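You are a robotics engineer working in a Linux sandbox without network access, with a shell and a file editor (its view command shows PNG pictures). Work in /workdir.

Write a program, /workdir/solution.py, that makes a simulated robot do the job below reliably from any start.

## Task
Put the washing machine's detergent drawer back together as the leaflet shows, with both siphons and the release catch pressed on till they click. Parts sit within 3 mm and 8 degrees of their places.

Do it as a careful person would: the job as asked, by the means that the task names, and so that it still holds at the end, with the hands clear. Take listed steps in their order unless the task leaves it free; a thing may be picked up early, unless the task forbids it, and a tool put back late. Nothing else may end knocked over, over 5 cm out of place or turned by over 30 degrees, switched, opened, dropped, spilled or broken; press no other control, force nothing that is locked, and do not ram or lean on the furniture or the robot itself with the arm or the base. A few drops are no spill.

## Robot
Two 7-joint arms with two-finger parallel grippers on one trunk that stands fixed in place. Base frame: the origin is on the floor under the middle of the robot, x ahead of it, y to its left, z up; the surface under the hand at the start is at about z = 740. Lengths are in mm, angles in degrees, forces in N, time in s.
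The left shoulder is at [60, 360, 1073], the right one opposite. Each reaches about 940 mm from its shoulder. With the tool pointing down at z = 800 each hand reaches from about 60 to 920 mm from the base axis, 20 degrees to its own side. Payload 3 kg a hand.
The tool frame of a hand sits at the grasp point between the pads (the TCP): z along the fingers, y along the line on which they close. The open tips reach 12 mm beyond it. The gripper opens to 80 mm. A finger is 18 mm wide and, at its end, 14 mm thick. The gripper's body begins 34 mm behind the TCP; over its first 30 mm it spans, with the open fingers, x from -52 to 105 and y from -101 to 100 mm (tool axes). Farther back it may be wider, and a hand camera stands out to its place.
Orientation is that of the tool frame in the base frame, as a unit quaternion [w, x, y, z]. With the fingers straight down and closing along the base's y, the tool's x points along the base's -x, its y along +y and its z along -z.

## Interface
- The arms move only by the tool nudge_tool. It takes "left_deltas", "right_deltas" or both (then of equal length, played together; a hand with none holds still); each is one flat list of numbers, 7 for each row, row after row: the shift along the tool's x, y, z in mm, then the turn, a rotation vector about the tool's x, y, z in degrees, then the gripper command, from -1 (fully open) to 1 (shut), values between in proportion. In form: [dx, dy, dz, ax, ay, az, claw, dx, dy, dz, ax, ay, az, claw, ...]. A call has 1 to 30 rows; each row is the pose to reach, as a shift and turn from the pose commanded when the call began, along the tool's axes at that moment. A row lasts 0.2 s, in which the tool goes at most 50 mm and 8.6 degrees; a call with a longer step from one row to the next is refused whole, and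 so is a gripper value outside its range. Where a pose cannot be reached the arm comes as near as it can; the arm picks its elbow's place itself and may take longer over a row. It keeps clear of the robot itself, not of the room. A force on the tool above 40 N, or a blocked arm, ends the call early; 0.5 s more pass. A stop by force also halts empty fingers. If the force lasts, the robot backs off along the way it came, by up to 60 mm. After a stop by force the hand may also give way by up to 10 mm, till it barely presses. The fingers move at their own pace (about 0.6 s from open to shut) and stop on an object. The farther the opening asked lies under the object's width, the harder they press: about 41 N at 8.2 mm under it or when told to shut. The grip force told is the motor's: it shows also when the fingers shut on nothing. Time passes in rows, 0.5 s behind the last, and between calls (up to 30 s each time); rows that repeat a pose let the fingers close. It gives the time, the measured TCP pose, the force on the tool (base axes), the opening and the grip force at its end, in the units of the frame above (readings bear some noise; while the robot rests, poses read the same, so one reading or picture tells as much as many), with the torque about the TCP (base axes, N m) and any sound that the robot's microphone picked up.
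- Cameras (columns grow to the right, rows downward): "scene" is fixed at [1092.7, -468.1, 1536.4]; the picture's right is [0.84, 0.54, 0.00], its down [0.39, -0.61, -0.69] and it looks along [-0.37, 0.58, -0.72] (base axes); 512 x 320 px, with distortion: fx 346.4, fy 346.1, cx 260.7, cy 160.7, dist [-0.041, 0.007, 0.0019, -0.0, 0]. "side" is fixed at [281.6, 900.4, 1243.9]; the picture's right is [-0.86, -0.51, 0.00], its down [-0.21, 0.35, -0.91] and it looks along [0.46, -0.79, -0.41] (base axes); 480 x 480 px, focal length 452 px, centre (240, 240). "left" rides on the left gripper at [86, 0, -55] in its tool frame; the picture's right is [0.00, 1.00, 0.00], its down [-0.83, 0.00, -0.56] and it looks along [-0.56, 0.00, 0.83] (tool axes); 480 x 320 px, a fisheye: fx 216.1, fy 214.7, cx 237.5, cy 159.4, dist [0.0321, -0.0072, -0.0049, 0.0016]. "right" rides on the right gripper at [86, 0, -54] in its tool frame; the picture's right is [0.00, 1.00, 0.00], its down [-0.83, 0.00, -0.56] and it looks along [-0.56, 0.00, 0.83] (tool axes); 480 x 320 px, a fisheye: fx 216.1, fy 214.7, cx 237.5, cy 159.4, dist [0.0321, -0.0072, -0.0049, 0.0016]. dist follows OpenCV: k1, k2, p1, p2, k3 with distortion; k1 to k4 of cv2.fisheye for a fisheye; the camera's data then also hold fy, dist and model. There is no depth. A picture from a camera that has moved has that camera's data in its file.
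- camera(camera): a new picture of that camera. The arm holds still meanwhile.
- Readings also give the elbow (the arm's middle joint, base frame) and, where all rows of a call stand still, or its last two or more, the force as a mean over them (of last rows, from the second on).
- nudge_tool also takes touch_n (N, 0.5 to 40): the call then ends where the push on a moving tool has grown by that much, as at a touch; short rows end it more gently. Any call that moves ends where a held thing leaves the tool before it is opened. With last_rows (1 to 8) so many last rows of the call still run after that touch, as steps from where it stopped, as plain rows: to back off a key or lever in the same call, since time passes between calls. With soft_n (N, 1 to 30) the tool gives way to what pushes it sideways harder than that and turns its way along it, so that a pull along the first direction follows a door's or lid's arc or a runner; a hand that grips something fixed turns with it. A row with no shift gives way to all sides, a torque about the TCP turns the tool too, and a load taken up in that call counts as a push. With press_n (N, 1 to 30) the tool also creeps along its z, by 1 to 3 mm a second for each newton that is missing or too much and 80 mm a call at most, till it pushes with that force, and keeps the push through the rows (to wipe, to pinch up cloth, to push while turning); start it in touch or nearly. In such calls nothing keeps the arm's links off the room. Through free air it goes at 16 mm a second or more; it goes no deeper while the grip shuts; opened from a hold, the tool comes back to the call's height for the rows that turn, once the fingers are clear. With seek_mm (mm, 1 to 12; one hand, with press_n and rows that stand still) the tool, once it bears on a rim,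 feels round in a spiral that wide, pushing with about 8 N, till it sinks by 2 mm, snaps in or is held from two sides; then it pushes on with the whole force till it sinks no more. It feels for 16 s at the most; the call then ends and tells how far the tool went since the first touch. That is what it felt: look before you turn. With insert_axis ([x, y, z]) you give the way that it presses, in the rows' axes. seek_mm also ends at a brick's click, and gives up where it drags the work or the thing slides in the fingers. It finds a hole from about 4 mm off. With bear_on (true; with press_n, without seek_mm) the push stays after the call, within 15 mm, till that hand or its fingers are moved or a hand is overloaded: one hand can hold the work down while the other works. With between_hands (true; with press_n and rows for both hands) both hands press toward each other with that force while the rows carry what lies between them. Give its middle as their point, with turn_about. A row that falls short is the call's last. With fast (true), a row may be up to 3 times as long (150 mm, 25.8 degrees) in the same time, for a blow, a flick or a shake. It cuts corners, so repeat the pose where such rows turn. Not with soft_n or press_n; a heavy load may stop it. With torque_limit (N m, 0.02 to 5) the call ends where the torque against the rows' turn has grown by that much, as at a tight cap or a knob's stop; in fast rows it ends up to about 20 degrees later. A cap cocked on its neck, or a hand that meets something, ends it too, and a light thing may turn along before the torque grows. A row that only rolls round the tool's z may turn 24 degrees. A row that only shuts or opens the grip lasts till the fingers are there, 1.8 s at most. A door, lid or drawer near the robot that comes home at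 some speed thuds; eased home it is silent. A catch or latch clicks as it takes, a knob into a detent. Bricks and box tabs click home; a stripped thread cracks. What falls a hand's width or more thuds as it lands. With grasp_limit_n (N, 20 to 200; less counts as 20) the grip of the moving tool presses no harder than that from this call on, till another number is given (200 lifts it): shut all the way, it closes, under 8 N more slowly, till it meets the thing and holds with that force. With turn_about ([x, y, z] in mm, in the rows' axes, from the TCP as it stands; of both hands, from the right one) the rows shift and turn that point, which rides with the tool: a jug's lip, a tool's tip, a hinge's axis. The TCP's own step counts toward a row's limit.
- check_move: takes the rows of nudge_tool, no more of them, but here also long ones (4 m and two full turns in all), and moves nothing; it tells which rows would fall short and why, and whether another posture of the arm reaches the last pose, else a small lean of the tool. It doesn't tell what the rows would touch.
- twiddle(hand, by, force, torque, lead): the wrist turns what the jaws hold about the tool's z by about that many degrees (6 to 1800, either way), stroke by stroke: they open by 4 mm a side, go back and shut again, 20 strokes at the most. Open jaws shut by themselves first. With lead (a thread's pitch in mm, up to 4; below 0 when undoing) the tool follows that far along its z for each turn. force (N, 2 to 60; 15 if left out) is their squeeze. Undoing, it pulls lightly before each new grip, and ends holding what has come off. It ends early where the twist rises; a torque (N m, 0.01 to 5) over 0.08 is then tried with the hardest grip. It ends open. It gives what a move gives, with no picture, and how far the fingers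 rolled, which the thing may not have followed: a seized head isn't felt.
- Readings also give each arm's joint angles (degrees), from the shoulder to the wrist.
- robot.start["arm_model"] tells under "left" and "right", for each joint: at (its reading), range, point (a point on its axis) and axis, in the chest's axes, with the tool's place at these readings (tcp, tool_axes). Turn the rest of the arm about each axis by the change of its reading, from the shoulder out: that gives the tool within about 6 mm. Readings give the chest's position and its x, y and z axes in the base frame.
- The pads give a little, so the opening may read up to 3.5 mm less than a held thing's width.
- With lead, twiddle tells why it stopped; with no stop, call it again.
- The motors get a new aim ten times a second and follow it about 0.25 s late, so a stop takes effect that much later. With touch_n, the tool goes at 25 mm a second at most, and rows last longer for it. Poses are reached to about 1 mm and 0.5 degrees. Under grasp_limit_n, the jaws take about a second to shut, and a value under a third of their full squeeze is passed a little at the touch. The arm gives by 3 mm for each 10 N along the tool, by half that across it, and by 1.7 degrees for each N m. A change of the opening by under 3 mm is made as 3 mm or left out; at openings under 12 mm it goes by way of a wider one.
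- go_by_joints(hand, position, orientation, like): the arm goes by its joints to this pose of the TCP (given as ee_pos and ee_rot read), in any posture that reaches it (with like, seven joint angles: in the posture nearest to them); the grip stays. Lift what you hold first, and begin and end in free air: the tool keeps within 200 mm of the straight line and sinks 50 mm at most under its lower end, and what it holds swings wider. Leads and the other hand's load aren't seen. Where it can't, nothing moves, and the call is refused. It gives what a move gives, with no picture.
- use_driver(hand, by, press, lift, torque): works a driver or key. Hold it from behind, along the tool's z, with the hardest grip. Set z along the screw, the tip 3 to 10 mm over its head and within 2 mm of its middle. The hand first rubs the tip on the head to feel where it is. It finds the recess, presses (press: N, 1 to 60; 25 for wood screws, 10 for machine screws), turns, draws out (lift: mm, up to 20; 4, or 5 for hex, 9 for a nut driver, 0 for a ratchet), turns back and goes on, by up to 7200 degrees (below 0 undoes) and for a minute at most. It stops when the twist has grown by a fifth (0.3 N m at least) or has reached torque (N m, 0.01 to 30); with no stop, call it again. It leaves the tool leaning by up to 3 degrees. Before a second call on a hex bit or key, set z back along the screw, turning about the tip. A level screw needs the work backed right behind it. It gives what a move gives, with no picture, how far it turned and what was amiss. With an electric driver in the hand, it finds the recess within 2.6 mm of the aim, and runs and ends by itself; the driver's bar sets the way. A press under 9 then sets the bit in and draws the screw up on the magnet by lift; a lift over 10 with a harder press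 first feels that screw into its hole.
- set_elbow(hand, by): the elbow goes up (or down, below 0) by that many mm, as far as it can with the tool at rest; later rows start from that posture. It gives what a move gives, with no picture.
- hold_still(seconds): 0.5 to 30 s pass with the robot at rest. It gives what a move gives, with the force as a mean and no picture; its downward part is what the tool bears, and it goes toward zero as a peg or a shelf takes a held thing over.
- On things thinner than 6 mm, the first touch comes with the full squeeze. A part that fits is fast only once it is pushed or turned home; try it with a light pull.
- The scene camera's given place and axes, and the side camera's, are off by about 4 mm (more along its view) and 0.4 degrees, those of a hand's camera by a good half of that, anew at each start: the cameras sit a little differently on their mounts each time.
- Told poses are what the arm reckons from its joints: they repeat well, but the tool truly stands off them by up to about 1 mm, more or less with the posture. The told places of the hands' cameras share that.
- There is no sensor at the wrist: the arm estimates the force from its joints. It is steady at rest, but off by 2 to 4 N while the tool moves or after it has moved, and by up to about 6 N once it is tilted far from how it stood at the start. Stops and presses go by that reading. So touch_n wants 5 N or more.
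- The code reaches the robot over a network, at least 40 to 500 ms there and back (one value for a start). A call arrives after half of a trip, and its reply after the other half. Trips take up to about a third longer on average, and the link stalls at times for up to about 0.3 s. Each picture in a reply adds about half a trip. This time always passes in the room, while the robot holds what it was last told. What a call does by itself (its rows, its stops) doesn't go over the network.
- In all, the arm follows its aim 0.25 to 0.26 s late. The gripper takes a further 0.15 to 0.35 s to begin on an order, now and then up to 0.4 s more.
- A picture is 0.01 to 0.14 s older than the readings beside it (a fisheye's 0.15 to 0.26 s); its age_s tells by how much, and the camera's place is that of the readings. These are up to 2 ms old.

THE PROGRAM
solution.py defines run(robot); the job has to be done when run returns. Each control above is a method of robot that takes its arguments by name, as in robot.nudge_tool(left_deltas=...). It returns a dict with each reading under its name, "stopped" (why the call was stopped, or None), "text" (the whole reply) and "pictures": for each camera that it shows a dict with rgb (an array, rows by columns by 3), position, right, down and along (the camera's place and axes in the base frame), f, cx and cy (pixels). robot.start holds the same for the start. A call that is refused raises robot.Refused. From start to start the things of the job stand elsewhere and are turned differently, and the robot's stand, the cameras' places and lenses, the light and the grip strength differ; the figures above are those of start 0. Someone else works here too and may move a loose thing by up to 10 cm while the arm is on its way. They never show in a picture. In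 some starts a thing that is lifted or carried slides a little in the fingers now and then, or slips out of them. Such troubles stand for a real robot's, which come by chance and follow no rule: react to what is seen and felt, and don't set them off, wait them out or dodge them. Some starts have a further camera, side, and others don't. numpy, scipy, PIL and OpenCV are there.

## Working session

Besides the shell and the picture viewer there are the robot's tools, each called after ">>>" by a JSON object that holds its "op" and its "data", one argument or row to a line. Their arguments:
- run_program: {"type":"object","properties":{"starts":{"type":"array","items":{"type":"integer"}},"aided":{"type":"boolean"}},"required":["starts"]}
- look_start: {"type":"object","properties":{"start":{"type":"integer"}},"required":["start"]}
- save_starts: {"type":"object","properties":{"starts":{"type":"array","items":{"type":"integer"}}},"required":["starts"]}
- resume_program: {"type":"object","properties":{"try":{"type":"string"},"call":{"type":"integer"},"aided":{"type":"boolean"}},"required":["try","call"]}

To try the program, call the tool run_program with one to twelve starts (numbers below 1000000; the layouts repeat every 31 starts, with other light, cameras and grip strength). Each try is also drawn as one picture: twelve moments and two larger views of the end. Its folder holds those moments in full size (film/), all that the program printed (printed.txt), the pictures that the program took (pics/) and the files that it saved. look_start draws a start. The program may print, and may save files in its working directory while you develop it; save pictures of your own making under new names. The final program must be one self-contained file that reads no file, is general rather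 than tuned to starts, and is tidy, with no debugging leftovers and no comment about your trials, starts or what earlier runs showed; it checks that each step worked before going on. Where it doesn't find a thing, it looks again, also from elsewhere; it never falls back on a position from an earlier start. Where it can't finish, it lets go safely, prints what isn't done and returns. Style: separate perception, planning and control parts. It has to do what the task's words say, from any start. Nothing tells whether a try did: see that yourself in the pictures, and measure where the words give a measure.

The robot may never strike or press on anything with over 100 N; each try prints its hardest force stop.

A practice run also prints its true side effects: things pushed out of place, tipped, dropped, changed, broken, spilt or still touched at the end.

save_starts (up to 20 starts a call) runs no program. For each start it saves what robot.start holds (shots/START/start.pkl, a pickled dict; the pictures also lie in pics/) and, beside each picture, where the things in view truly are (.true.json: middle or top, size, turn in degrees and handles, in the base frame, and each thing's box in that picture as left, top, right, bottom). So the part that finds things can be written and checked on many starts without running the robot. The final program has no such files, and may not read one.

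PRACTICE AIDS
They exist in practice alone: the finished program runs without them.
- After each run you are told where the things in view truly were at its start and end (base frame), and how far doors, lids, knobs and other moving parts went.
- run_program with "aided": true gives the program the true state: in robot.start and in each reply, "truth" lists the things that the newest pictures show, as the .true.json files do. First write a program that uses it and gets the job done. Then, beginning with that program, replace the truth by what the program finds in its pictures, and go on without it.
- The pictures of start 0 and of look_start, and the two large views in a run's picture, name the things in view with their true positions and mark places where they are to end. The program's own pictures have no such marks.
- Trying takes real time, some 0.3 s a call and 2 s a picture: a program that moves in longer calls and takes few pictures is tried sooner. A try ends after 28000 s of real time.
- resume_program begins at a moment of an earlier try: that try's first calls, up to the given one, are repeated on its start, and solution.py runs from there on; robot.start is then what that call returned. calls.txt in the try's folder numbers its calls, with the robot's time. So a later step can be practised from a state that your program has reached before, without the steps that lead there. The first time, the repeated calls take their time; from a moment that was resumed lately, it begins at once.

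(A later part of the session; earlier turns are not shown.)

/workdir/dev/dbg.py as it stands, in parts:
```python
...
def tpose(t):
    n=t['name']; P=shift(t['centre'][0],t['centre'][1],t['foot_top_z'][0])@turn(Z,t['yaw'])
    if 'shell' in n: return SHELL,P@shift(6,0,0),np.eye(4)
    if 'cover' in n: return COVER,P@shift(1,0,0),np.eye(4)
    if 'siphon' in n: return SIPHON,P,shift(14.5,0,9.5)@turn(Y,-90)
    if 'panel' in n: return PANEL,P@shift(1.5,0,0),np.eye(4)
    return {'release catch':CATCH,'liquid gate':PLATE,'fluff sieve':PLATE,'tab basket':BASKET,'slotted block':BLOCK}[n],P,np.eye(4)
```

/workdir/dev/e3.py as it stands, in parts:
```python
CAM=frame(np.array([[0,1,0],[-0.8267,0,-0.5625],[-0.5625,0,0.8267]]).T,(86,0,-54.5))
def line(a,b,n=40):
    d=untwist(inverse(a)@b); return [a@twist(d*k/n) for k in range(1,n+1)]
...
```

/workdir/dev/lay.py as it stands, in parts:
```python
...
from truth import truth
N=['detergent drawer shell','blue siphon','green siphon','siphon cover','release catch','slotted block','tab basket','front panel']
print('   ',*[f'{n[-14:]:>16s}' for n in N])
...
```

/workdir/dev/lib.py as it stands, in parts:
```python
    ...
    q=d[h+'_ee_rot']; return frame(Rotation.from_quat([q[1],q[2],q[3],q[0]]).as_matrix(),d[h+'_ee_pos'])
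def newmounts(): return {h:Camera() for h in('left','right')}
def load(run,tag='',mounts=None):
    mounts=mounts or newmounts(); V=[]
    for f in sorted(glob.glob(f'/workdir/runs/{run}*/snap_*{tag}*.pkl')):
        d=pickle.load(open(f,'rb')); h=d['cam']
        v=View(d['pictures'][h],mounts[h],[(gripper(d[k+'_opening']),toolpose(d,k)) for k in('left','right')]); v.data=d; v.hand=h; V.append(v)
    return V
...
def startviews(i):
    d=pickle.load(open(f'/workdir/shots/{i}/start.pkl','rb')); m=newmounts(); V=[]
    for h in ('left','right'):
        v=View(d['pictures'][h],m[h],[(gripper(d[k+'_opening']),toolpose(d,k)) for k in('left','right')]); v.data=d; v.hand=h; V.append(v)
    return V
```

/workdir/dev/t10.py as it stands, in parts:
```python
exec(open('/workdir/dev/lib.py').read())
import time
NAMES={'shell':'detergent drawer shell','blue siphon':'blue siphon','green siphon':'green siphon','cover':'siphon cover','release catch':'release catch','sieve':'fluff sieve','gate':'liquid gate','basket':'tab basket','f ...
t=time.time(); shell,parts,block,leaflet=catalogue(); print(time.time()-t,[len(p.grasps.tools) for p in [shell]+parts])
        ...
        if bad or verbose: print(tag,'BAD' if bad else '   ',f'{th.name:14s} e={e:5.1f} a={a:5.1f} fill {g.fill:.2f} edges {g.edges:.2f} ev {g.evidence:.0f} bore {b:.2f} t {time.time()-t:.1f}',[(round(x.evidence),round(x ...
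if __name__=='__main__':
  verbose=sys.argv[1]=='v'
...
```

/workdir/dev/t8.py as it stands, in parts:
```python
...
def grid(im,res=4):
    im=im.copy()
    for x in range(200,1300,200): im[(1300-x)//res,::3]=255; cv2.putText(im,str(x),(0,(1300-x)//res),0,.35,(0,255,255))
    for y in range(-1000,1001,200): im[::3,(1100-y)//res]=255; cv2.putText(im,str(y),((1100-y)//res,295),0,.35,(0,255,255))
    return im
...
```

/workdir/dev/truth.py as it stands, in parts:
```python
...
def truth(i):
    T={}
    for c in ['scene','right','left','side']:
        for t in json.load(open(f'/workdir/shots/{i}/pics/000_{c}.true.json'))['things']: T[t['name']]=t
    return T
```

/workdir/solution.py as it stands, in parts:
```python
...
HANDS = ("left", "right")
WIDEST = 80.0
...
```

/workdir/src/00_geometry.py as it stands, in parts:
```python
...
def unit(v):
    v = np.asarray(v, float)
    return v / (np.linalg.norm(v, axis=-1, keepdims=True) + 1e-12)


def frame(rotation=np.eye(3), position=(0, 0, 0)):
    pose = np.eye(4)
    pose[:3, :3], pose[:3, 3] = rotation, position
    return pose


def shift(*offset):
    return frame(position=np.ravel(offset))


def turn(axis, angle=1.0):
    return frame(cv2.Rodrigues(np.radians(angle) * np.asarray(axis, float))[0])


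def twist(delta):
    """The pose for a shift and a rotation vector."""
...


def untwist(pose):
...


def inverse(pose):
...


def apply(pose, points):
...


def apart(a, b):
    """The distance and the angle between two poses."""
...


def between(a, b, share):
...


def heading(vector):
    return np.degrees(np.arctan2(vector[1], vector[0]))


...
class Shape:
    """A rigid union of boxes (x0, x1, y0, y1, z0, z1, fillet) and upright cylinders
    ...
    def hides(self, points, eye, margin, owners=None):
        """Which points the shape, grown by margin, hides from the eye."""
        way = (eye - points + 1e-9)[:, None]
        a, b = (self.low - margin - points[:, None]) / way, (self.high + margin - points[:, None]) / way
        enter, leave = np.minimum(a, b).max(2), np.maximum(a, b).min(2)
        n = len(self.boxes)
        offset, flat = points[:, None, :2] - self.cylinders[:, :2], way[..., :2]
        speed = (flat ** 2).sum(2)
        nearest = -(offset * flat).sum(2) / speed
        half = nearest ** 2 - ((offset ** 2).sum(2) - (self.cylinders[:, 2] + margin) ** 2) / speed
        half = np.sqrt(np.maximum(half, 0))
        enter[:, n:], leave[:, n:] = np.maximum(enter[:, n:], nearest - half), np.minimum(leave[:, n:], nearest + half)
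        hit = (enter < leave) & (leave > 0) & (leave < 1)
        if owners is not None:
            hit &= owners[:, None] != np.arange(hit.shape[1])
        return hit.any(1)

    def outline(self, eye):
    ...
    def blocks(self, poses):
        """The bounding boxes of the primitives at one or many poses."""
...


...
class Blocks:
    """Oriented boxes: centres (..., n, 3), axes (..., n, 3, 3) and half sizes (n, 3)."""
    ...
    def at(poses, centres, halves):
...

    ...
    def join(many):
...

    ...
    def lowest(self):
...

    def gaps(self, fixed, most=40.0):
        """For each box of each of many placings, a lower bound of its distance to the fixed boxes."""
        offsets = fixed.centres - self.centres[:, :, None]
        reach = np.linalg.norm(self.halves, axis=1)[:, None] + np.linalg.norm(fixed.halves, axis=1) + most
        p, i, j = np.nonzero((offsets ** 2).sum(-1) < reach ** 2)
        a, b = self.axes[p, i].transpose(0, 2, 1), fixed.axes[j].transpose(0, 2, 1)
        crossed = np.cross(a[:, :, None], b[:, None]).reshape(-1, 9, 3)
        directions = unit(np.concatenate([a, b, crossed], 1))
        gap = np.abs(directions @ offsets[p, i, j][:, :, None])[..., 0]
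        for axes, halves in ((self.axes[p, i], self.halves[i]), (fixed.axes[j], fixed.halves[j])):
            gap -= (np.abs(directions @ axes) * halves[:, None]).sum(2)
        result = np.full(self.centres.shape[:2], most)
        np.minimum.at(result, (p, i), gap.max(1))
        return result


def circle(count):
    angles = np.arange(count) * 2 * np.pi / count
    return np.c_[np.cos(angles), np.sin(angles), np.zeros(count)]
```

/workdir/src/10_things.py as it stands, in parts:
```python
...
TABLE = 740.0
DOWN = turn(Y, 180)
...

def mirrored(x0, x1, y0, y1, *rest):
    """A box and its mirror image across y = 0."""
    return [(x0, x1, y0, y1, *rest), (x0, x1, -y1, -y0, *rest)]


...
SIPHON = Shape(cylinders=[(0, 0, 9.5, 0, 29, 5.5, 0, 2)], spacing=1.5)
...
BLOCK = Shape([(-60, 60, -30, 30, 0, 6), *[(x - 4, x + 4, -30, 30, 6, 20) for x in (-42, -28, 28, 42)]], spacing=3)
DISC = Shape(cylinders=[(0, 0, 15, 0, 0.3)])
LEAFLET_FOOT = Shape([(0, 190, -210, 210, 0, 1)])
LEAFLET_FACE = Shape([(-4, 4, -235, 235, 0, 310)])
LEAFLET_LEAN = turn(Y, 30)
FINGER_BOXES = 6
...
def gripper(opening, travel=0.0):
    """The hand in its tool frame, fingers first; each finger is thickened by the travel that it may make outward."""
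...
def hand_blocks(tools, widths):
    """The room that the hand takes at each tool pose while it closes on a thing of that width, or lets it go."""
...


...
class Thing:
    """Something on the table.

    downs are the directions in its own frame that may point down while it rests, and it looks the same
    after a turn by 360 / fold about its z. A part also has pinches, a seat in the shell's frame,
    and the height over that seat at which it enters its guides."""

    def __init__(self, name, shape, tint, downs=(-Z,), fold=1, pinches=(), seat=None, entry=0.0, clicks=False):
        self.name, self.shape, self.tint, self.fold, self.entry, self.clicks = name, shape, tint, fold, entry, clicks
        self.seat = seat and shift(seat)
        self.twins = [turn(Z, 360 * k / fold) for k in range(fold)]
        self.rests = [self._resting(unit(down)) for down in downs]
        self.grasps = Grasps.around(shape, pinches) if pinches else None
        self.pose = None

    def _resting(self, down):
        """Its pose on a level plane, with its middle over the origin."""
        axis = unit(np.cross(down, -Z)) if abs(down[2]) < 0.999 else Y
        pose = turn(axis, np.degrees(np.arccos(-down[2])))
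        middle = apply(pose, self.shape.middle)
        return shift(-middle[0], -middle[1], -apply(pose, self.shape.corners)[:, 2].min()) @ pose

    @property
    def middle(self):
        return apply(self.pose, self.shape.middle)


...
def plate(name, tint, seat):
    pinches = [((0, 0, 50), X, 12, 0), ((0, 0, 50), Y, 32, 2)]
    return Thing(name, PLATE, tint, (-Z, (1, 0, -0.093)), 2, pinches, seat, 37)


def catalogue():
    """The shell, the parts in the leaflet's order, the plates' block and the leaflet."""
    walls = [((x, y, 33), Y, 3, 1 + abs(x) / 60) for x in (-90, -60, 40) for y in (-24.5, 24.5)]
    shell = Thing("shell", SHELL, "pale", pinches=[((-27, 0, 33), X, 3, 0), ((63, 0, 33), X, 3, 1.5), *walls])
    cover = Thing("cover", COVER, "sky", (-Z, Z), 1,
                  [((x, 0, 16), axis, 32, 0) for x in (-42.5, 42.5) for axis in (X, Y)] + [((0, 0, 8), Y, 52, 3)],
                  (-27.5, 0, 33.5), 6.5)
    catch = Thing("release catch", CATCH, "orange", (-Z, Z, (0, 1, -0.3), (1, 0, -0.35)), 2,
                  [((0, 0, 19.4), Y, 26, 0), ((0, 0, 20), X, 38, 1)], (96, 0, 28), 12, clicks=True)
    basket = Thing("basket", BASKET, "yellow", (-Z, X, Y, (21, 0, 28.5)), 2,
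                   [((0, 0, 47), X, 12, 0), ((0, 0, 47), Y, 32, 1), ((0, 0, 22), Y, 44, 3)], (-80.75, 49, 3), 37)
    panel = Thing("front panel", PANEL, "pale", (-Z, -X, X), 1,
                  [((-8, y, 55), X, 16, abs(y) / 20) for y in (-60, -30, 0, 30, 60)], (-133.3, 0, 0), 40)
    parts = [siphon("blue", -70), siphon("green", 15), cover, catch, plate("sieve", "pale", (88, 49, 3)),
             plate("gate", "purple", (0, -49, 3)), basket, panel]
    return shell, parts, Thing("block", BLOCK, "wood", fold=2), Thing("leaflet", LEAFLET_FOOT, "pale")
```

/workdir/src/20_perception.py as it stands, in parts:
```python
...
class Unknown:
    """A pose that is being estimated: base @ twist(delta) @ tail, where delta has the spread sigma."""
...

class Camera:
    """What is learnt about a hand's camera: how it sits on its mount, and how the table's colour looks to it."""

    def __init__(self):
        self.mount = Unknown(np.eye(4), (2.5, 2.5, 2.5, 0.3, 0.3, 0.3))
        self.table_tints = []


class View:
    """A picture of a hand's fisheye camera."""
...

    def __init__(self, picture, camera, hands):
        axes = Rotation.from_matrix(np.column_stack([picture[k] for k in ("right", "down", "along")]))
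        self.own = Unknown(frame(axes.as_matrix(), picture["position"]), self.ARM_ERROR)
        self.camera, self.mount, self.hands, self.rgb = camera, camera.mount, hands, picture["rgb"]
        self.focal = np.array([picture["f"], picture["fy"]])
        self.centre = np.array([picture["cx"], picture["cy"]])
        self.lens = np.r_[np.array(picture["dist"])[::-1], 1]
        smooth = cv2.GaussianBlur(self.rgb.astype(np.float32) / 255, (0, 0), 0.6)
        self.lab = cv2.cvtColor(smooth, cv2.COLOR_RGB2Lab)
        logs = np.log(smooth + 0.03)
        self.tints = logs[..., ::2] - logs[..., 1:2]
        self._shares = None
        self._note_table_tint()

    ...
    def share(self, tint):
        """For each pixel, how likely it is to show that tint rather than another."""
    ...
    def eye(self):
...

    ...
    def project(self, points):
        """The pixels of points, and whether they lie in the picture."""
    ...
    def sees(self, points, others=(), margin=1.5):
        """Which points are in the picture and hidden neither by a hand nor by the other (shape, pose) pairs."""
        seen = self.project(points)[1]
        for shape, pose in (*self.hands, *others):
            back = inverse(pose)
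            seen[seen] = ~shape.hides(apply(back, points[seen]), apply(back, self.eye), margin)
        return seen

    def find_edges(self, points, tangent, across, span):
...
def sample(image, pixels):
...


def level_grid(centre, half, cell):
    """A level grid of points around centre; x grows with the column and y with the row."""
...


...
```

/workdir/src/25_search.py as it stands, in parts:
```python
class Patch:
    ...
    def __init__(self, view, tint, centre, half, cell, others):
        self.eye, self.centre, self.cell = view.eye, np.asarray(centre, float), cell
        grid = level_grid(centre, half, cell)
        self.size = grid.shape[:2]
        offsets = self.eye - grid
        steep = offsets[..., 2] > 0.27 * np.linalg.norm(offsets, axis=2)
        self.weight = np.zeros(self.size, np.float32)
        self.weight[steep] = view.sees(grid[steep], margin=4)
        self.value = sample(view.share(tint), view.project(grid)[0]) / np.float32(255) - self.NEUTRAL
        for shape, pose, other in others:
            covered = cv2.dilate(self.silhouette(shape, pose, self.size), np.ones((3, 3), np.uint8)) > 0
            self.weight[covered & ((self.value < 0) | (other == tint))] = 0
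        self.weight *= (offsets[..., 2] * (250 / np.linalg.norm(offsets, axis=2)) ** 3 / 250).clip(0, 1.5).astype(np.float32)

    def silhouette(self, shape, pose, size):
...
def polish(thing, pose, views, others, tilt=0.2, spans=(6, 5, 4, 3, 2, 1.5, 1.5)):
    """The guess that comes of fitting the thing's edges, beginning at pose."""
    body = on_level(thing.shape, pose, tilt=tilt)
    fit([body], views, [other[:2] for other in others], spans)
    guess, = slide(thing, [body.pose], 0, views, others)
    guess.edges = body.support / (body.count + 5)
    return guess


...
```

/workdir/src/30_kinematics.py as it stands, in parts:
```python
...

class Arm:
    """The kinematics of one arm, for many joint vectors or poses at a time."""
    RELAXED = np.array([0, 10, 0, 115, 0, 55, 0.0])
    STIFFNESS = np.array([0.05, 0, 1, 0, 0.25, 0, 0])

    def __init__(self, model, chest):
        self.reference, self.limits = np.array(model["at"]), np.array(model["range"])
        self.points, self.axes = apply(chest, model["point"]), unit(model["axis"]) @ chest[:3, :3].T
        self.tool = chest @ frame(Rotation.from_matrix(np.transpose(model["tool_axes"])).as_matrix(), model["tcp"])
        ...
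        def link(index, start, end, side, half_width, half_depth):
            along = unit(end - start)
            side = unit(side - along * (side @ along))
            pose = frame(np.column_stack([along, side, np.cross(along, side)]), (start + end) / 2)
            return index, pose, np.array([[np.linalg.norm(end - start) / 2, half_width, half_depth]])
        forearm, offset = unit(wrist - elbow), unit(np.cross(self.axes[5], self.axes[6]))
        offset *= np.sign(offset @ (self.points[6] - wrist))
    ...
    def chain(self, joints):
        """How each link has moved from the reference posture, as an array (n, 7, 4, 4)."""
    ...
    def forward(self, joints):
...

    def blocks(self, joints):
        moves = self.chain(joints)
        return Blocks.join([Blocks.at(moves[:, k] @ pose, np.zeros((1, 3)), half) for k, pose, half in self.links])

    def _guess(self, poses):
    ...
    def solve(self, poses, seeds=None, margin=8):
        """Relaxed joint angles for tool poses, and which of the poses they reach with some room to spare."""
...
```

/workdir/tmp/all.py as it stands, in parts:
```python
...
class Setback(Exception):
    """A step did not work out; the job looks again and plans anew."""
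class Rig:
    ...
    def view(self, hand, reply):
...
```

```bash
cd /workdir && python - <<'E'
import re
p='src/00_geometry.py'; s=open(p).read()
s=s.replace("result = np.full(self.centres.shape[:2], most)","result = np.full(self.centres.shape[:2], float(most))")
s=s.replace('''        """Which points the shape, grown by margin, hides from the eye."""
        way = (eye - points + 1e-9)[:, None]
''','''        """Which points the shape, grown by margin, hides from the eye."""
        way = eye - points + 1e-9
        along = (((self.middle - points) * way).sum(1) / (way ** 2).sum(1)).clip(0, 1)
        near = np.linalg.norm(points + along[:, None] * way - self.middle, axis=1) < self.radius + 2 * abs(margin)
        points, way = points[near], way[near, None]
''')
s=s.replace('''            hit &= owners[:, None] != np.arange(hit.shape[1])
        return hit.any(1)
''','''            hit &= owners[near, None] != np.arange(hit.shape[1])
        near[near] = hit.any(1)
        return near
''')
s=s.replace('''def heading(vector):''','''def raised(pose, height):
    return shift(0, 0, height) @ pose


def heading(vector):''')
s=s.replace('''def circle(count):''','''def unhidden(points, eye, solids, margin):
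    """Which points none of the solids (shape, pose, ...) hides from the eye."""
    seen = np.ones(len(points), bool)
    for shape, pose, *_ in solids:
        back = inverse(pose)
        seen[seen] = ~shape.hides(apply(back, points[seen]), apply(back, eye), margin)
    return seen


def circle(count):''')
open(p,'w').write(s)

p='src/30_kinematics.py'; s=open(p).read()
s=s.replace('''            return index, pose, np.array([[np.linalg.norm(end - start) / 2, half_width, half_depth]])
''','''            half = np.linalg.norm(end - start) / 2
            return index, pose, Shape([(-half, half, -half_width, half_width, -half_depth, half_depth)])
''')
s=s.replace('''    def blocks(self, joints):
        moves = self.chain(joints)
        return Blocks.join([Blocks.at(moves[:, k] @ pose, np.zeros((1, 3)), half) for k, pose, half in self.links])
''','''    def solids(self, joints):
        """The links' shapes, each with its pose or poses."""
        moves = self.chain(joints).reshape(*np.shape(joints), 4, 4)
        return [(shape, moves[..., k, :, :] @ pose) for k, pose, shape in self.links]
''')
open(p,'w').write(s)

p='src/20_perception.py'; s=open(p).read()
s=s.replace('''        """Which points are in the picture and hidden neither by a hand nor by the other (shape, pose) pairs."""
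        seen = self.project(points)[1]
        for shape, pose in (*self.hands, *others):
            back = inverse(pose)
            seen[seen] = ~shape.hides(apply(back, points[seen]), apply(back, self.eye), margin)
        return seen
''','''        """Which points are in the picture and hidden neither by the robot nor by the other solids."""
        seen = self.project(points)[1]
        seen[seen] = unhidden(points[seen], self.eye, (*self.limbs, *others), margin)
        return seen
''')
s=s.replace("def __init__(self, picture, camera, hands):","def __init__(self, picture, camera, limbs):").replace("self.mount, self.hands, self.rgb = camera, camera.mount, hands,","self.mount, self.limbs, self.rgb = camera, camera.mount, limbs,")
open(p,'w').write(s)
E
cat > src/50_rig.py <<'E'
# ======================================================================================
# Control
# ======================================================================================

class Rig:
    """The arms, the grippers and the hand cameras."""

    def __init__(self, robot):
        self.robot, self.reading = robot, robot.start
        chest = frame(np.transpose(robot.start["chest axes"]), robot.start["chest position"])
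        self.arms = {hand: Arm(robot.start["arm_model"][hand], chest) for hand in HANDS}
        self.cameras = {hand: Camera() for hand in HANDS}
        self.aims = {hand: self.tool(hand) for hand in HANDS}
        self.asked = {hand: WIDEST for hand in HANDS}
        self.clicks = 0

    def tool(self, hand):
        w, x, y, z = self.reading[f"{hand}_ee_rot"]
        return frame(Rotation.from_quat([x, y, z, w]).as_matrix(), self.reading[f"{hand}_ee_pos"])

    def joints(self, hand):
        return np.array(self.reading[f"{hand}_joint angles"])

    def opening(self, hand):
        return self.reading[f"{hand}_opening"]

    def force(self, hand):
        return np.array(self.reading[f"{hand}_contact_force"])

    def limbs(self, hand):
        """The hand and the links of one arm, as solids."""
        return [(gripper(self.opening(hand)), self.tool(hand)), *self.arms[hand].solids(self.joints(hand))]

    def _note(self, reply):
        self.reading = reply
        self.clicks += any(sound in str(reply.get("heard")) for sound in ("snap", "click"))
        return reply["stopped"]

    def play(self, hand, poses, **options):
        """Aims at the poses one after the other, one a row. Returns why it was stopped, if it was."""
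        poses, claw = list(poses), 1 - 2 * self.asked[hand] / WIDEST
        while poses:
            back = inverse(self.aims[hand])
            rows = list(itertools.takewhile(lambda row: np.linalg.norm(row[3:]) < 160, (untwist(back @ p) for p in poses[:30])))
            deltas = [float(value) for row in rows for value in (*row, claw)]
            stop = self._note(self.robot.nudge_tool(**{f"{hand}_deltas": deltas}, **options))
            self.aims[hand], poses = self.tool(hand) if stop else poses[len(rows) - 1], poses[len(rows):]
            if stop:
                return stop
        return None

    def follow(self, hand, path, speed, **options):
        """Moves through free air along a path at speed (mm/s), starting and ending gently."""
        astray = np.any(np.greater(apart(self.aims[hand], self.tool(hand)), (2.5, 1.2)))
        self.aims[hand] = between(self.aims[hand], self.tool(hand), 1 if astray else 0.4)
        path = [self.aims[hand], *path]
        steps = np.array([untwist(inverse(a) @ b) for a, b in zip(path, path[1:])])
        lengths = np.maximum(np.linalg.norm(steps[:, :3], axis=1) / (0.2 * speed),
                             np.linalg.norm(steps[:, 3:], axis=1) / min(7.5, 0.08 * speed))
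        marks = np.r_[0, np.cumsum(lengths + 1e-6)]
        pace = np.r_[0.5, np.ones(int(marks[-1])), 0.5]
        places = np.interp(np.cumsum(pace) / pace.sum() * marks[-1], marks, np.arange(len(path)))
        index = np.minimum(places.astype(int), len(steps) - 1)
        return self.play(hand, [path[i] @ twist(steps[i] * (place - i)) for i, place in zip(index, places)], **options)

    def lift(self, hand, height, speed, **options):
        """Raises the aim by height, or lowers it; this also works while the tool bears on something."""
        count = int(np.ceil(abs(height) / (0.2 * speed) + 1e-6))
        return self.play(hand, [raised(self.aims[hand], height * k / count) for k in range(1, count + 1)], **options)

    def settle(self, hand, goal, tip, tolerance=0.25):
        """Corrects the aim till the point tip, in the tool's frame, is where the pose goal has it."""
        for _ in range(6):
            error = untwist(inverse(self.tool(hand) @ shift(tip)) @ goal @ shift(tip))
            if np.linalg.norm((goal[:3, :3] @ error[:3])[:2]) < tolerance and np.linalg.norm(error[3:]) < 2 * tolerance:
                break
            self.play(hand, [self.aims[hand] @ shift(tip) @ twist(0.7 * np.clip(error, -4, 4)) @ shift(-tip)] * 2)

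    def repose(self, hand, joints):
        """Brings the arm into the posture nearest to the joint angles, with the tool ending where it is."""
        tool = self.tool(hand)
        x, y, z, w = Rotation.from_matrix(tool[:3, :3]).as_quat().tolist()
        try:
            self._note(self.robot.go_by_joints(hand=hand, position=tool[:3, 3].tolist(), orientation=[w, x, y, z],
                                               like=joints.tolist()))
        except self.robot.Refused:
            return
        self.aims[hand] = self.tool(hand)

    def grip(self, hand, opening):
        self.asked[hand] = float(np.clip(opening, 0, WIDEST))
        self.play(hand, [self.aims[hand]] * 3)

    def rest(self, seconds=0.5):
        self._note(self.robot.hold_still(seconds=seconds))

    def look(self, hand):
        other, = set(HANDS) - {hand}
        picture = self.robot.camera(camera=hand)["pictures"][hand]
        return View(picture, self.cameras[hand], self.limbs(hand)[:1] + self.limbs(other))


E
cat > src/40_planner.py <<'E'
@dataclass
class Hold:
    """A thing in a hand: grasp is its pose in the tool's frame."""
    hand: str
    thing: Thing
    grasp: np.ndarray
    width: float


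def slant(tools, widths):
    """The cost of each tool pose's tilt; infinite where the hand would touch the table."""
    tilt = np.degrees(np.arccos(np.clip(-tools[:, 2, 2], -1, 1)))
    free = tilt < 75
    free[free] = (hand_blocks(tools[free], np.broadcast_to(widths, len(tools))[free]).lowest() > TABLE + HAND_GAPS).all(1)
    return np.where(free, (tilt / 30) ** 2, np.inf)


def cheapest(bounds, extra, slack=0.3, batch=120):
    """The least of bounds + extra(indices) and its index; extra is asked only where the bounds leave hope."""
    order = np.argsort(bounds)[:min(np.isfinite(bounds).sum(), 25 * batch)]
    best = np.inf, None
    for start in range(0, len(order), batch):
        chunk = order[start:start + batch]
        if bounds[chunk[0]] + slack >= best[0]:
            break
        costs = bounds[chunk] + extra(chunk)
        best = min(best, (costs.min(), chunk[costs.argmin()]), key=lambda pair: pair[0])
    return best


def as_blocks(solids):
    return Blocks.join([shape.blocks(pose) for shape, pose, *_ in solids])


class Planner:
    """Chooses grasps, places, viewpoints and routes that the arms can reach without touching anything."""
    RELAY = 5.0

    def __init__(self, rig, scene):
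        self.rig, self.scene = rig, scene

    def obstacles(self, *without):
        """The things on the table, and a wall on either side beyond the room that they take."""
        walls = [(WALL, shift(0, side * (span + 175 + WALL.size[1] / 2), 0)) for side, span in zip((1, -1), self.scene.spans)]
        return as_blocks([*self.scene.solids(*without), *walls])

    def remoteness(self, hand, points):
        """The cost of working at points with an upright tool."""
        distance = np.linalg.norm(points[..., :2] - self.rig.arms[hand].shoulder[:2], axis=-1)
        return (np.maximum(distance - 660, 0) / 50) ** 2 + (np.maximum(420 - distance, 0) / 50) ** 2

    def strain(self, hand, tools, widths, obstacles, room=0.0):
        """The cost of each tool pose for crowding and for the arm's posture; infinite where it can't be taken."""
        arm, costs = self.rig.arms[hand], np.full(len(tools), np.inf)
        gaps = hand_blocks(tools, widths).gaps(obstacles) - HAND_GAPS - room
        index = np.flatnonzero(gaps.min(1) > 0)
        if len(index):
            joints, reached = arm.solve(tools[index])
            links = as_blocks(arm.solids(joints))
            reached &= np.minimum(links.gaps(obstacles), links.lowest() - TABLE).min(1) > LINK_GAP
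            costs[index] = np.where(reached, arm.discomfort(joints) + 1.5 * np.exp(-gaps[index] / HAND_GAPS).max(1), np.inf)
        return costs

    def efforts(self, thing, hand, pose):
        """The cost of each of a thing's grasps while it is at pose, and the twin of that pose which gives it."""
        grasps, obstacles = thing.grasps, self.obstacles(thing)
        tools = (pose @ np.array(thing.twins)[:, None] @ grasps.tools).reshape(-1, 4, 4)
        widths = np.tile(grasps.widths, thing.fold)
        costs = slant(tools, widths)
        free = np.isfinite(costs)
        costs[free] += self.strain(hand, tools[free], widths[free], obstacles)
        costs = costs.reshape(thing.fold, -1)
        return costs.min(0), costs.argmin(0)

    def shell_places(self):
        """Places for the shell at which each part's hand reaches the seat, and their costs."""
        scene, shell = self.scene, self.scene.shell
        steps = np.array(list(itertools.product(np.arange(460, 761, 20), np.arange(-200, 201, 20), np.arange(-90, 91, 15))))
        steps = np.vstack([np.zeros(3), steps - (*shell.pose[:2, 3], 0)])

        def outline(share):
            poses = np.tile(shell.pose, (len(steps), 1, 1))
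            poses[:, :3, :3] = Rotation.from_rotvec(share * steps[:, 2:] * Z, degrees=True).as_matrix() @ shell.pose[:3, :3]
            poses[:, :2, 3] += share * steps[:, :2]
            return poses, DRAWER.blocks(poses).gaps(self.obstacles(shell, *scene.seated), 90)[:, 0]
        poses, gaps = outline(1)
        front = (poses[:, 0, :3] @ DRAWER.corners.T).min(1) + poses[:, 0, 3]
        costs = np.where((gaps > 20) & (front > scene.front + 10), ((90 - gaps) / 35) ** 2, np.inf)
        costs[0] = ((90 - gaps[0]) / 35) ** 2 - 3
        costs += np.linalg.norm(steps / (150, 150, 90), axis=1)
        costs += 3 * (np.min([outline(share)[1] for share in (0.3, 0.55, 0.8)], 0) < np.minimum(15, gaps[0] - 1))
        for part in scene.parts:
            if part not in scene.seated:
                far = np.array([self.remoteness(hand, (poses @ part.seat)[:, :3, 3]) for hand in HANDS])
                own = np.argmin([self.remoteness(hand, part.middle) for hand in HANDS]) if part.pose is not None else 0
                costs += np.minimum(far[own], far.min(0) + self.RELAY) if part.stands else 2 * far[own]
        best = np.argsort(costs)[:60]
        return poses[best], costs[best]

    def relays(self, part, hand, origin):
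        """Poses on free spots of the table at which the hand may put a part down, and the cost of going on from each."""
        grasps, seat = part.grasps, self.scene.shell.pose @ part.seat
        resting = np.array([slant(raised(rest, TABLE) @ grasps.tools, grasps.widths) for rest in part.rests])
        seated = {h: 2 * self.efforts(part, h, seat)[0] + grasps.costs for h in HANDS}
        usable = np.where([part.stands or k > 0 for k in range(len(part.rests))], 0, np.inf)
        turning = (resting[:, None] + resting + grasps.costs).min(2) + usable + self.RELAY
        spots = level_grid((600, 0, TABLE), (160, 420), 20).reshape(-1, 3)
        spots = spots[spots[:, 0] > self.scene.front + part.shape.radius + 30]
        gaps = DISC.blocks(np.array([shift(spot) for spot in spots])).gaps(self.obstacles(part), 200)[:, 0] - part.shape.radius
        merits = np.where(gaps > 10, (np.maximum(110 - gaps, 0) / 50) ** 2, np.inf) + 0.5 * self.remoteness(hand, spots)
        merits += (np.linalg.norm(spots - origin, axis=1) + np.linalg.norm(spots - seat[:3, 3], axis=1)) / 400
        left = []
        for h in HANDS:
            steps = (resting + seated[h]).min(1)
            for _ in range(2):
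                steps = np.minimum(steps, (turning + steps).min(1))
            left.append(steps[:, None] + self.remoteness(h, spots))
        poses, costs = [], []
        for rest, totals in zip(part.rests, np.min(left, 0) + merits + usable[:, None] + self.RELAY):
            for _ in range(3):
                best = totals.argmin()
                poses += [shift(spots[best]) @ turn(Z, angle) @ rest for angle in range(0, 360, 30)]
                costs += [totals[best]] * 12
                totals[np.linalg.norm(spots - spots[best], axis=1) < 90] = np.inf
        return np.array(poses), np.array(costs)

    def _onward(self, thing, hand, tools, widths, costs, origin):
        """The cheapest way on for one of some grasps: its cost, the grasp's index, the pose, and whether that is the seat."""
        obstacles = self.obstacles(thing)

        def best_of(poses, remaining, weight):
            placed = (poses[:, None] @ tools).reshape(-1, 4, 4)
            each = np.tile(widths, len(poses))
            bounds = (remaining[:, None] + costs).ravel() + weight * slant(placed, each)
            cost, index = cheapest(bounds, lambda chunk: weight * self.strain(hand, placed[chunk], each[chunk], obstacles))
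            return (cost, None, None) if index is None else (cost, index % len(tools), poses[index // len(tools)])
        if thing is self.scene.shell:
            return *best_of(*self.shell_places(), 1), False
        seat = *best_of(self.scene.shell.pose @ thing.seat @ np.array(thing.twins), np.zeros(thing.fold), 2), True
        if seat[0] < costs.min() + self.RELAY + 2:
            return seat
        return min(seat, (*best_of(*self.relays(thing, hand, origin), 1), False), key=lambda way: way[0])

    def choose_grasp(self, thing):
        """The hold with which a thing gets to its place most easily."""
        grasps, best = thing.grasps, (np.inf, None)
        for hand in sorted(HANDS, key=lambda hand: self.remoteness(hand, thing.middle)):
            costs, twins = self.efforts(thing, hand, thing.pose)
            costs += grasps.costs
            free = np.flatnonzero(costs < best[0])
            if len(free):
                cost, index = self._onward(thing, hand, grasps.tools[free], grasps.widths[free], costs[free], thing.middle)[:2]
                if cost < best[0]:
                    k = free[index]
                    best = cost, Hold(hand, thing, inverse(thing.twins[twins[k]] @ grasps.tools[k]), grasps.widths[k])
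        if best[1] is None:
            raise Setback(f"no hand can take the {thing.name} to its place")
        return best[1]

    def choose_place(self, hold):
        """Where the held thing goes next, and whether that is its seat."""
        origin = self.rig.tool(hold.hand)[:3, 3]
        _, _, pose, home = self._onward(hold.thing, hold.hand, inverse(hold.grasp)[None], [hold.width], np.zeros(1), origin)
        if pose is None:
            raise Setback(f"there is no place for the {hold.thing.name}")
        return pose, home

    def viewpoints(self, hand, points, distances, elevations, solids=()):
        """Tool poses from which the hand's camera looks at the points, its eyes there, and a cost for each."""
        target, tools, eyes, costs = points.mean(0), [], [], []
        other = self.rig.limbs(opposite(hand))
        solids = [*solids, *other]
        for distance, elevation, azimuth in itertools.product(distances, elevations, range(0, 360, 15)):
            camera = shift(target) @ turn(Z, azimuth) @ turn(X, -90 - elevation) @ HALF_TURN @ shift(0, 0, -distance)
            tools.append(camera @ inverse(CAMERA))
            eyes.append(camera[:3, 3])
            costs.append(distance / 100 + 6 * (1 - unhidden(points, eyes[-1], solids, 0).mean()))
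        tools = np.array(tools)
        costs = np.array(costs) + 0.5 * slant(tools, WIDEST - 2 * PLAY)
        free = np.isfinite(costs)
        obstacles = Blocks.join([self.obstacles(), as_blocks(other)])
        costs[free] += 0.5 * self.strain(hand, tools[free], WIDEST - 2 * PLAY, obstacles, room=25)
        return tools, np.array(eyes), costs

    def route(self, hand, goal, hold=None):
        """Tool poses that lead to goal: up, across at the lowest height that is clear, and down."""
        arm, start = self.rig.arms[hand], self.rig.tool(hand)
        first = arm.solve(start[None], self.rig.joints(hand)[None])[0][0]
        last = arm.solve(goal[None])[0][0]
        swing = arm.forward(np.linspace(first, last, 24))
        winding = np.unwrap(heading(np.array([start, *swing, goal])[:, :3, 1].T), period=360)
        spin = winding[-1] - winding[0]
        lean = Rotation.from_matrix((turn(Z, -spin) @ goal @ inverse(start))[:3, :3]).as_rotvec(degrees=True)
        way = goal[:3, 3] - start[:3, 3]
        shares = np.linspace(0, 1, 2 + int(max(np.linalg.norm(way) / 15, (abs(spin) + np.linalg.norm(lean)) / 5)))
        across = np.array([frame((turn(Z, s * spin) @ turn(lean, s) @ start)[:3, :3], start[:3, 3] + s * way) for s in shares])
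        things, other = self.obstacles(*([hold.thing] if hold else [])), as_blocks(self.rig.limbs(opposite(hand)))
        hand_shape = gripper(self.rig.opening(hand))
        ends = np.array([start[2, 3], goal[2, 3]])
        for level, bow in itertools.chain(itertools.product(ends.min() + LEVELS, [0]), itertools.product(ends.min() + LEVELS, BOWS)):
            path = across.copy()
            path[:, 2, 3] = np.interp(shares, (0, 1), np.maximum(ends, level))
            path[:, :2, 3] += bow * np.sin(np.pi * shares)[:, None] * unit(arm.shoulder[:2] - across[:, :2, 3].mean(0))
            moving = as_blocks([(hand_shape, path), *([(hold.thing.shape, path @ hold.grasp)] if hold else [])])
            if moving.lowest().min() < TABLE + (4 if hold and hold.thing is self.scene.shell else 15):
                continue
            if not keeps_off(moving, things, 15, (True, False)) or not keeps_off(moving, other, 25, (True, True)):
                continue
            joints, reached = arm.solve(path, first + shares[:, None] * (last - first), margin=2)
            links = as_blocks(arm.solids(joints))
            if reached.all() and keeps_off(links, things, LINK_GAP, (True, True)) and keeps_off(links, other, 10, (True, True)):
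                return [*path, goal]
        raise Setback(f"there is no clear way for the {hand} hand")


E
```

```text
(no output)
```

```bash
cd /workdir && python - <<'E'
p='src/40_planner.py'; s=open(p).read()
s=s.replace('''def as_blocks(solids):
    return Blocks.join([shape.blocks(pose) for shape, pose, *_ in solids])
''','''def as_blocks(solids):
    return Blocks.join([shape.blocks(pose) for shape, pose, *_ in solids])


def keeps_off(moving, fixed, margin):
    """Whether boxes on their way stay margin away from the fixed ones, or about as far as at the way's ends."""
    gaps = moving.gaps(fixed).min(1)
    return gaps.min() >= np.clip(min(gaps[0], gaps[-1]) - 2, 5, margin)
''')
s=s.replace(", (True, False))",")").replace(", (True, True))",")")
s=s.replace("camera @ inverse(CAMERA)","camera @ inverse(self.rig.cameras[hand].place)")
s=s.replace('''    RELAY = 5.0
''','''    RELAY = 5.0
    LEVELS = np.array([0, 5, 25, 50, 75, 100, 130, 160, 200])
''')
s=s.replace('''        for level, bow in itertools.chain(itertools.product(ends.min() + LEVELS, [0]), itertools.product(ends.min() + LEVELS, BOWS)):
''','''        for bow, level in itertools.product((0, 100, -100, 200), ends.min() + self.LEVELS):
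''')
open(p,'w').write(s)

p='src/30_kinematics.py'; s=open(p).read()
s=s.replace('''class Arm:''','''HAND_GAPS = np.array([1.2] * FINGER_BOXES + [3.5] * 5 + [8.0] * 2)
LINK_GAP = 15.0


class Setback(Exception):
    """A step did not work out; the job looks again and plans anew."""


class Arm:''')
s=s.rstrip()+'''

    def discomfort(self, joints):
        """The cost of postures that are near a joint's limit, stretched out or twisted."""
        room = np.minimum(joints - self.limits[:, 0], self.limits[:, 1] - joints)
        limits = np.exp((22 - room) / 9).sum(1)
        return limits + (np.maximum(65 - joints[:, 3], 0) / 22) ** 2 + (joints[:, 2] / 70) ** 2 + (joints[:, 4] / 100) ** 2


'''
open(p,'w').write(s)

p='src/10_things.py'; s=open(p).read()
s=s.replace('''DISC = Shape(''','''DRAWER = Shape([(-150, 120, -85, 85, 0, 66)])
WALL = Shape([(-500, 1500, -50, 50, 0, 2000)])
DISC = Shape(''')
s=s.replace('''def mirrored(''','''def opposite(hand):
    return HANDS[1 - HANDS.index(hand)]


def mirrored(''')
s=s.replace('''    and the height over that seat at which it enters its guides."""

    def __init__(self, name, shape, tint, downs=(-Z,), fold=1, pinches=(), seat=None, entry=0.0, clicks=False):
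        self.name, self.shape, self.tint, self.fold, self.entry, self.clicks = name, shape, tint, fold, entry, clicks
''','''    and the height over that seat at which it enters its guides. Not every part stands safely on its own."""

    def __init__(self, name, shape, tint, downs=(-Z,), fold=1, pinches=(), seat=None, entry=0.0, clicks=False, stands=True):
        self.name, self.shape, self.tint, self.fold = name, shape, tint, fold
        self.entry, self.clicks, self.stands = entry, clicks, stands
''')
s=s.replace("2, pinches, seat, 37)","2, pinches, seat, 37, stands=False)")
s=s.replace("for x in (-42.5, 42.5) for axis in (X, Y)]","for x in (-42.5, 42.5) for axis in circle(8)[:4]]")
open(p,'w').write(s)

p='src/20_perception.py'; s=open(p).read()
s=s.replace('''    """What is learnt about a hand's camera: how it sits on its mount, and how the table's colour looks to it."""

    def __init__(self):
''','''    """A hand's camera: its told place on the tool, how far it sits off that, and how the table's colour looks to it."""

    def __init__(self, place):
        self.place = place
''')
s=s.replace('''        axes = Rotation.from_matrix(np.column_stack([picture[k] for k in ("right", "down", "along")]))
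        self.own = Unknown(frame(axes.as_matrix(), picture["position"]), self.ARM_ERROR)
''','''        self.own = Unknown(told_pose(picture), self.ARM_ERROR)
''')
s=s.replace('''class Camera:''','''def told_pose(picture):
    axes = Rotation.from_matrix(np.column_stack([picture[k] for k in ("right", "down", "along")]))
    return frame(axes.as_matrix(), picture["position"])


class Camera:''')
open(p,'w').write(s)

p='src/50_rig.py'; s=open(p).read()
s=s.replace("{hand: Camera() for hand in HANDS}",'{hand: Camera(inverse(self.tool(hand)) @ told_pose(robot.start["pictures"][hand])) for hand in HANDS}')
s=s.replace('''        other, = set(HANDS) - {hand}
        picture = self.robot.camera(camera=hand)["pictures"][hand]
        return View(picture, self.cameras[hand], self.limbs(hand)[:1] + self.limbs(other))
''','''        picture = self.robot.camera(camera=hand)["pictures"][hand]
        return View(picture, self.cameras[hand], self.limbs(hand)[:1] + self.limbs(opposite(hand)))
''')
open(p,'w').write(s)

p='src/25_search.py'; s=open(p).read()
s=s.replace('''        offsets = self.eye - grid
        steep = offsets[..., 2] > 0.27 * np.linalg.norm(offsets, axis=2)
        self.weight = np.zeros(self.size, np.float32)
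        self.weight[steep] = view.sees(grid[steep], margin=4)
        self.value = sample(view.share(tint), view.project(grid)[0]) / np.float32(255) - self.NEUTRAL
        for shape, pose, other in others:
            covered = cv2.dilate(self.silhouette(shape, pose, self.size), np.ones((3, 3), np.uint8)) > 0
            self.weight[covered & ((self.value < 0) | (other == tint))] = 0
        self.weight *= (offsets[..., 2] * (250 / np.linalg.norm(offsets, axis=2)) ** 3 / 250).clip(0, 1.5).astype(np.float32)
''','''        coarse = cv2.resize(grid, None, fx=1 / 3, fy=1 / 3, interpolation=cv2.INTER_AREA)
        distance, height = np.linalg.norm(self.eye - coarse, axis=2), self.eye[2] - self.centre[2]
        seen = view.sees(coarse.reshape(-1, 3), margin=4).reshape(distance.shape) & (height > 0.27 * distance)
        weight = seen * (height / 250 * (250 / distance) ** 3).clip(0, 1.5)
        self.weight = cv2.resize(weight.astype(np.float32), self.size[::-1])
        self.value = sample(view.share(tint), view.project(grid)[0]) / np.float32(255) - self.NEUTRAL
        for shape, pose, other in others:
            if np.linalg.norm(apply(pose, shape.middle) - centre) < shape.radius + np.max(half) * 1.5 + 100:
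                covered = cv2.dilate(self.silhouette(shape, pose, self.size), np.ones((3, 3), np.uint8)) > 0
                self.weight[covered & ((self.value < 0) | (other == tint))] = 0
''')
s=s.replace("[other[:2] for other in others]","others")
open(p,'w').write(s)

p='dev/lib.py'; s=open(p).read()
s=s.replace("def newmounts(): return {h:Camera() for","CAM=frame(np.array([[0,1,0],[-0.8267,0,-0.5625],[-0.5625,0,0.8267]]).T,(86,0,-54.5))\ndef newmounts(): return {h:Camera(CAM) for")
open(p,'w').write(s)
E
cat > src/27_scene.py <<'E'
class Scene:
    """What is known about the things on the table; a thing's pose is None while it is held or lost."""

    def __init__(self):
        self.shell, self.parts, self.block, self.leaflet = catalogue()
        self.seated = {}
        self.front, self.spans = 420.0, np.array([600.0, 600.0])

    def solids(self, *without):
        """The shape, pose and tint of each known thing."""
        solids = [(t.shape, t.pose, t.tint) for t in (self.shell, self.block, *self.parts) if t.pose is not None and t not in without]
        if self.shell.pose is not None and self.shell not in without:
            solids += [(DISC, self.shell.pose @ part.seat, part.tint) for part in self.parts if part.shape is SIPHON]
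        if self.leaflet.pose is not None:
            solids.append((LEAFLET_FACE, self.leaflet.pose @ LEAFLET_LEAN, self.leaflet.tint))
        return solids

    def put(self, thing, pose):
        """Notes a thing's pose; the shell takes its seated parts along."""
        thing.pose = pose
        if thing is self.shell:
            for part, seat in self.seated.items():
                part.pose = None if pose is None else pose @ seat


E
cat > dev/mock.py <<'E'
exec(open('/workdir/dev/lib.py').read())
import time
NAMES={'shell':'detergent drawer shell','blue siphon':'blue siphon','green siphon':'green siphon','cover':'siphon cover','release catch':'release catch','sieve':'fluff sieve','gate':'liquid gate','basket':'tab basket','front panel':'front panel','block':'slotted block'}
class Fake:
    def __init__(s,i): s.start=pickle.load(open(f'/workdir/shots/{i}/start.pkl','rb'))
def setup(i):
    rig=Rig(Fake(i)); rig.reading=dict(rig.reading); T=truth(i); sc=Scene()
    for th in [sc.shell,sc.block,*sc.parts]:
        if NAMES[th.name] in T: _,B,tail=tpose(T[NAMES[th.name]]); th.pose=B@tail
    if sc.block.pose is None:
        a,b=sc.parts[4].pose,sc.parts[5].pose
        if a is not None and b is not None: sc.block.pose=raised(between(a,b,.5),-6)
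    far=max(apply(t.pose,t.shape.corners)[:,0].max() for t in [sc.shell,*sc.parts] if t.pose is not None and abs(t.middle[1])<260)
    sc.leaflet.pose=shift(max(far+25,900),0,TABLE); sc.front=400
    ys=np.array([t.middle[1] for t in sc.parts if t.pose is not None]+[rig.tool(h)[1,3]*.95 for h in HANDS]); sc.spans=np.maximum([ys.max(),-ys.min()],450)
    return rig,sc,Planner(rig,sc)
def put(rig,h,P,o=None):
    q=rig.arms[h].solve(P[None])[0][0]; x,y,z,w=Rotation.from_matrix(P[:3,:3]).as_quat()
    rig.reading.update({h+'_ee_pos':P[:3,3].copy(),h+'_ee_rot':[w,x,y,z],h+'_joint angles':q})
    if o is not None: rig.reading[h+'_opening']=o
    return q
def tilt(P): return np.degrees(np.arccos(np.clip(-P[2,2],-1,1)))
def park(h): return shift(400,430*(1 if h=='left' else -1),1040)@DOWN
def go(pl,h,P,hold=None):
    path=pl.route(h,P,hold); top=max(p[2,3] for p in path); return put(pl.rig,h,P),top
def sim(i,verbose):
    rig,sc,pl=setup(i); out=[]; t0=time.time()
    for h in HANDS: put(rig,h,park(h))
    for th in [sc.shell,*sc.parts]:
        if th.pose is None: out.append(th.name+'?'); continue
        try:
          for k in range(4):
            t=time.time()
            if th is sc.shell:
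                poses,c=pl.shell_places()
                if apart(poses[0],th.pose)[0]<1: out.append('stay'); break
            hold=pl.choose_grasp(th); h=hold.hand; G=th.pose@inverse(hold.grasp); P0=th.pose
            put(rig,opposite(h),park(opposite(h)),80); rig.reading[h+'_opening']=hold.width+11
            go(pl,h,raised(G,50)); q=put(rig,h,G,hold.width); sc.put(th,None)
            pose,home=pl.choose_place(hold); S=pose@inverse(hold.grasp)
            q2,top=go(pl,h,raised(S,th.entry+14 if home else 5 if th is sc.shell else 15),hold)
            o=''
            if home:
                tools,eyes,c=pl.viewpoints(opposite(h),apply(raised(pose,th.entry+3),th.shape.corners[:8]),(200,260,340),(25,40,56))
                k=c.argmin(); o=f'obs {c[k]:.1f} {eyes[k]-pose[:3,3]}'; go(pl,opposite(h),tools[k]); go(pl,opposite(h),park(opposite(h)))
            put(rig,h,S); sc.put(th,pose)
            if home: sc.seated[th]=inverse(sc.shell.pose)@pose
            out.append(f'{th.name[:3]}{h[0].upper()}{tilt(G):.0f}/{tilt(S):.0f}'+('' if home else '~')+(f'({pose[0,3]:.0f},{pose[1,3]:.0f},{heading(pose[:3,0]):.0f} h{top-G[2,3]:.0f})' if th is sc.shell else ''))
            if verbose: print(out[-1],P0[:3,3],'->',pose[:3,3],'w',hold.width,'q',q.round(),q2.round(),'top',round(top),o,f'{time.time()-t:.1f}s')
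            if home or th is sc.shell: break
        except Setback as e: out.append(f'FAIL {th.name}: {e}')
    print(i,*out,f'{time.time()-t0:.0f}s',flush=True)
if __name__=='__main__':
    for a in sys.argv[2:]: sim(int(a),sys.argv[1]=='v')
E
python dev/mock.py v 0 11
```

```text
Traceback (most recent call last):
  File "/workdir/dev/mock.py", line 54, in <module>
    for a in sys.argv[2:]: sim(int(a),sys.argv[1]=='v')
                           ~~~^^^^^^^^^^^^^^^^^^^^^^^^^
  File "/workdir/dev/mock.py", line 40, in sim
    pose,home=pl.choose_place(hold); S=pose@inverse(hold.grasp)
              ~~~~~~~~~~~~~~~^^^^^^
  File "/workdir/tmp/all.py", line 972, in choose_place
    _, _, pose, home = self._onward(hold.thing, hold.hand, inverse(hold.grasp)[None], [hold.width], np.zeros(1), origin)
                       ~~~~~~~~~~~~^^^^^^^^^^^^^^^^^^^^^^^^^^^^^^^^^^^^^^^^^^^^^^^^^^^^^^^^^^^^^^^^^^^^^^^^^^^^^^^^^^^^^
  File "/workdir/tmp/all.py", line 947, in _onward
    return *best_of(*self.shell_places(), 1), False
                     ~~~~~~~~~~~~~~~~~^^
  File "/workdir/tmp/all.py", line 888, in shell_places
    steps = np.vstack([np.zeros(3), steps - (*shell.pose[:2, 3], 0)])
                                              ~~~~~~~~~~^^^^^^^
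TypeError: 'NoneType' object is not subscriptable
```

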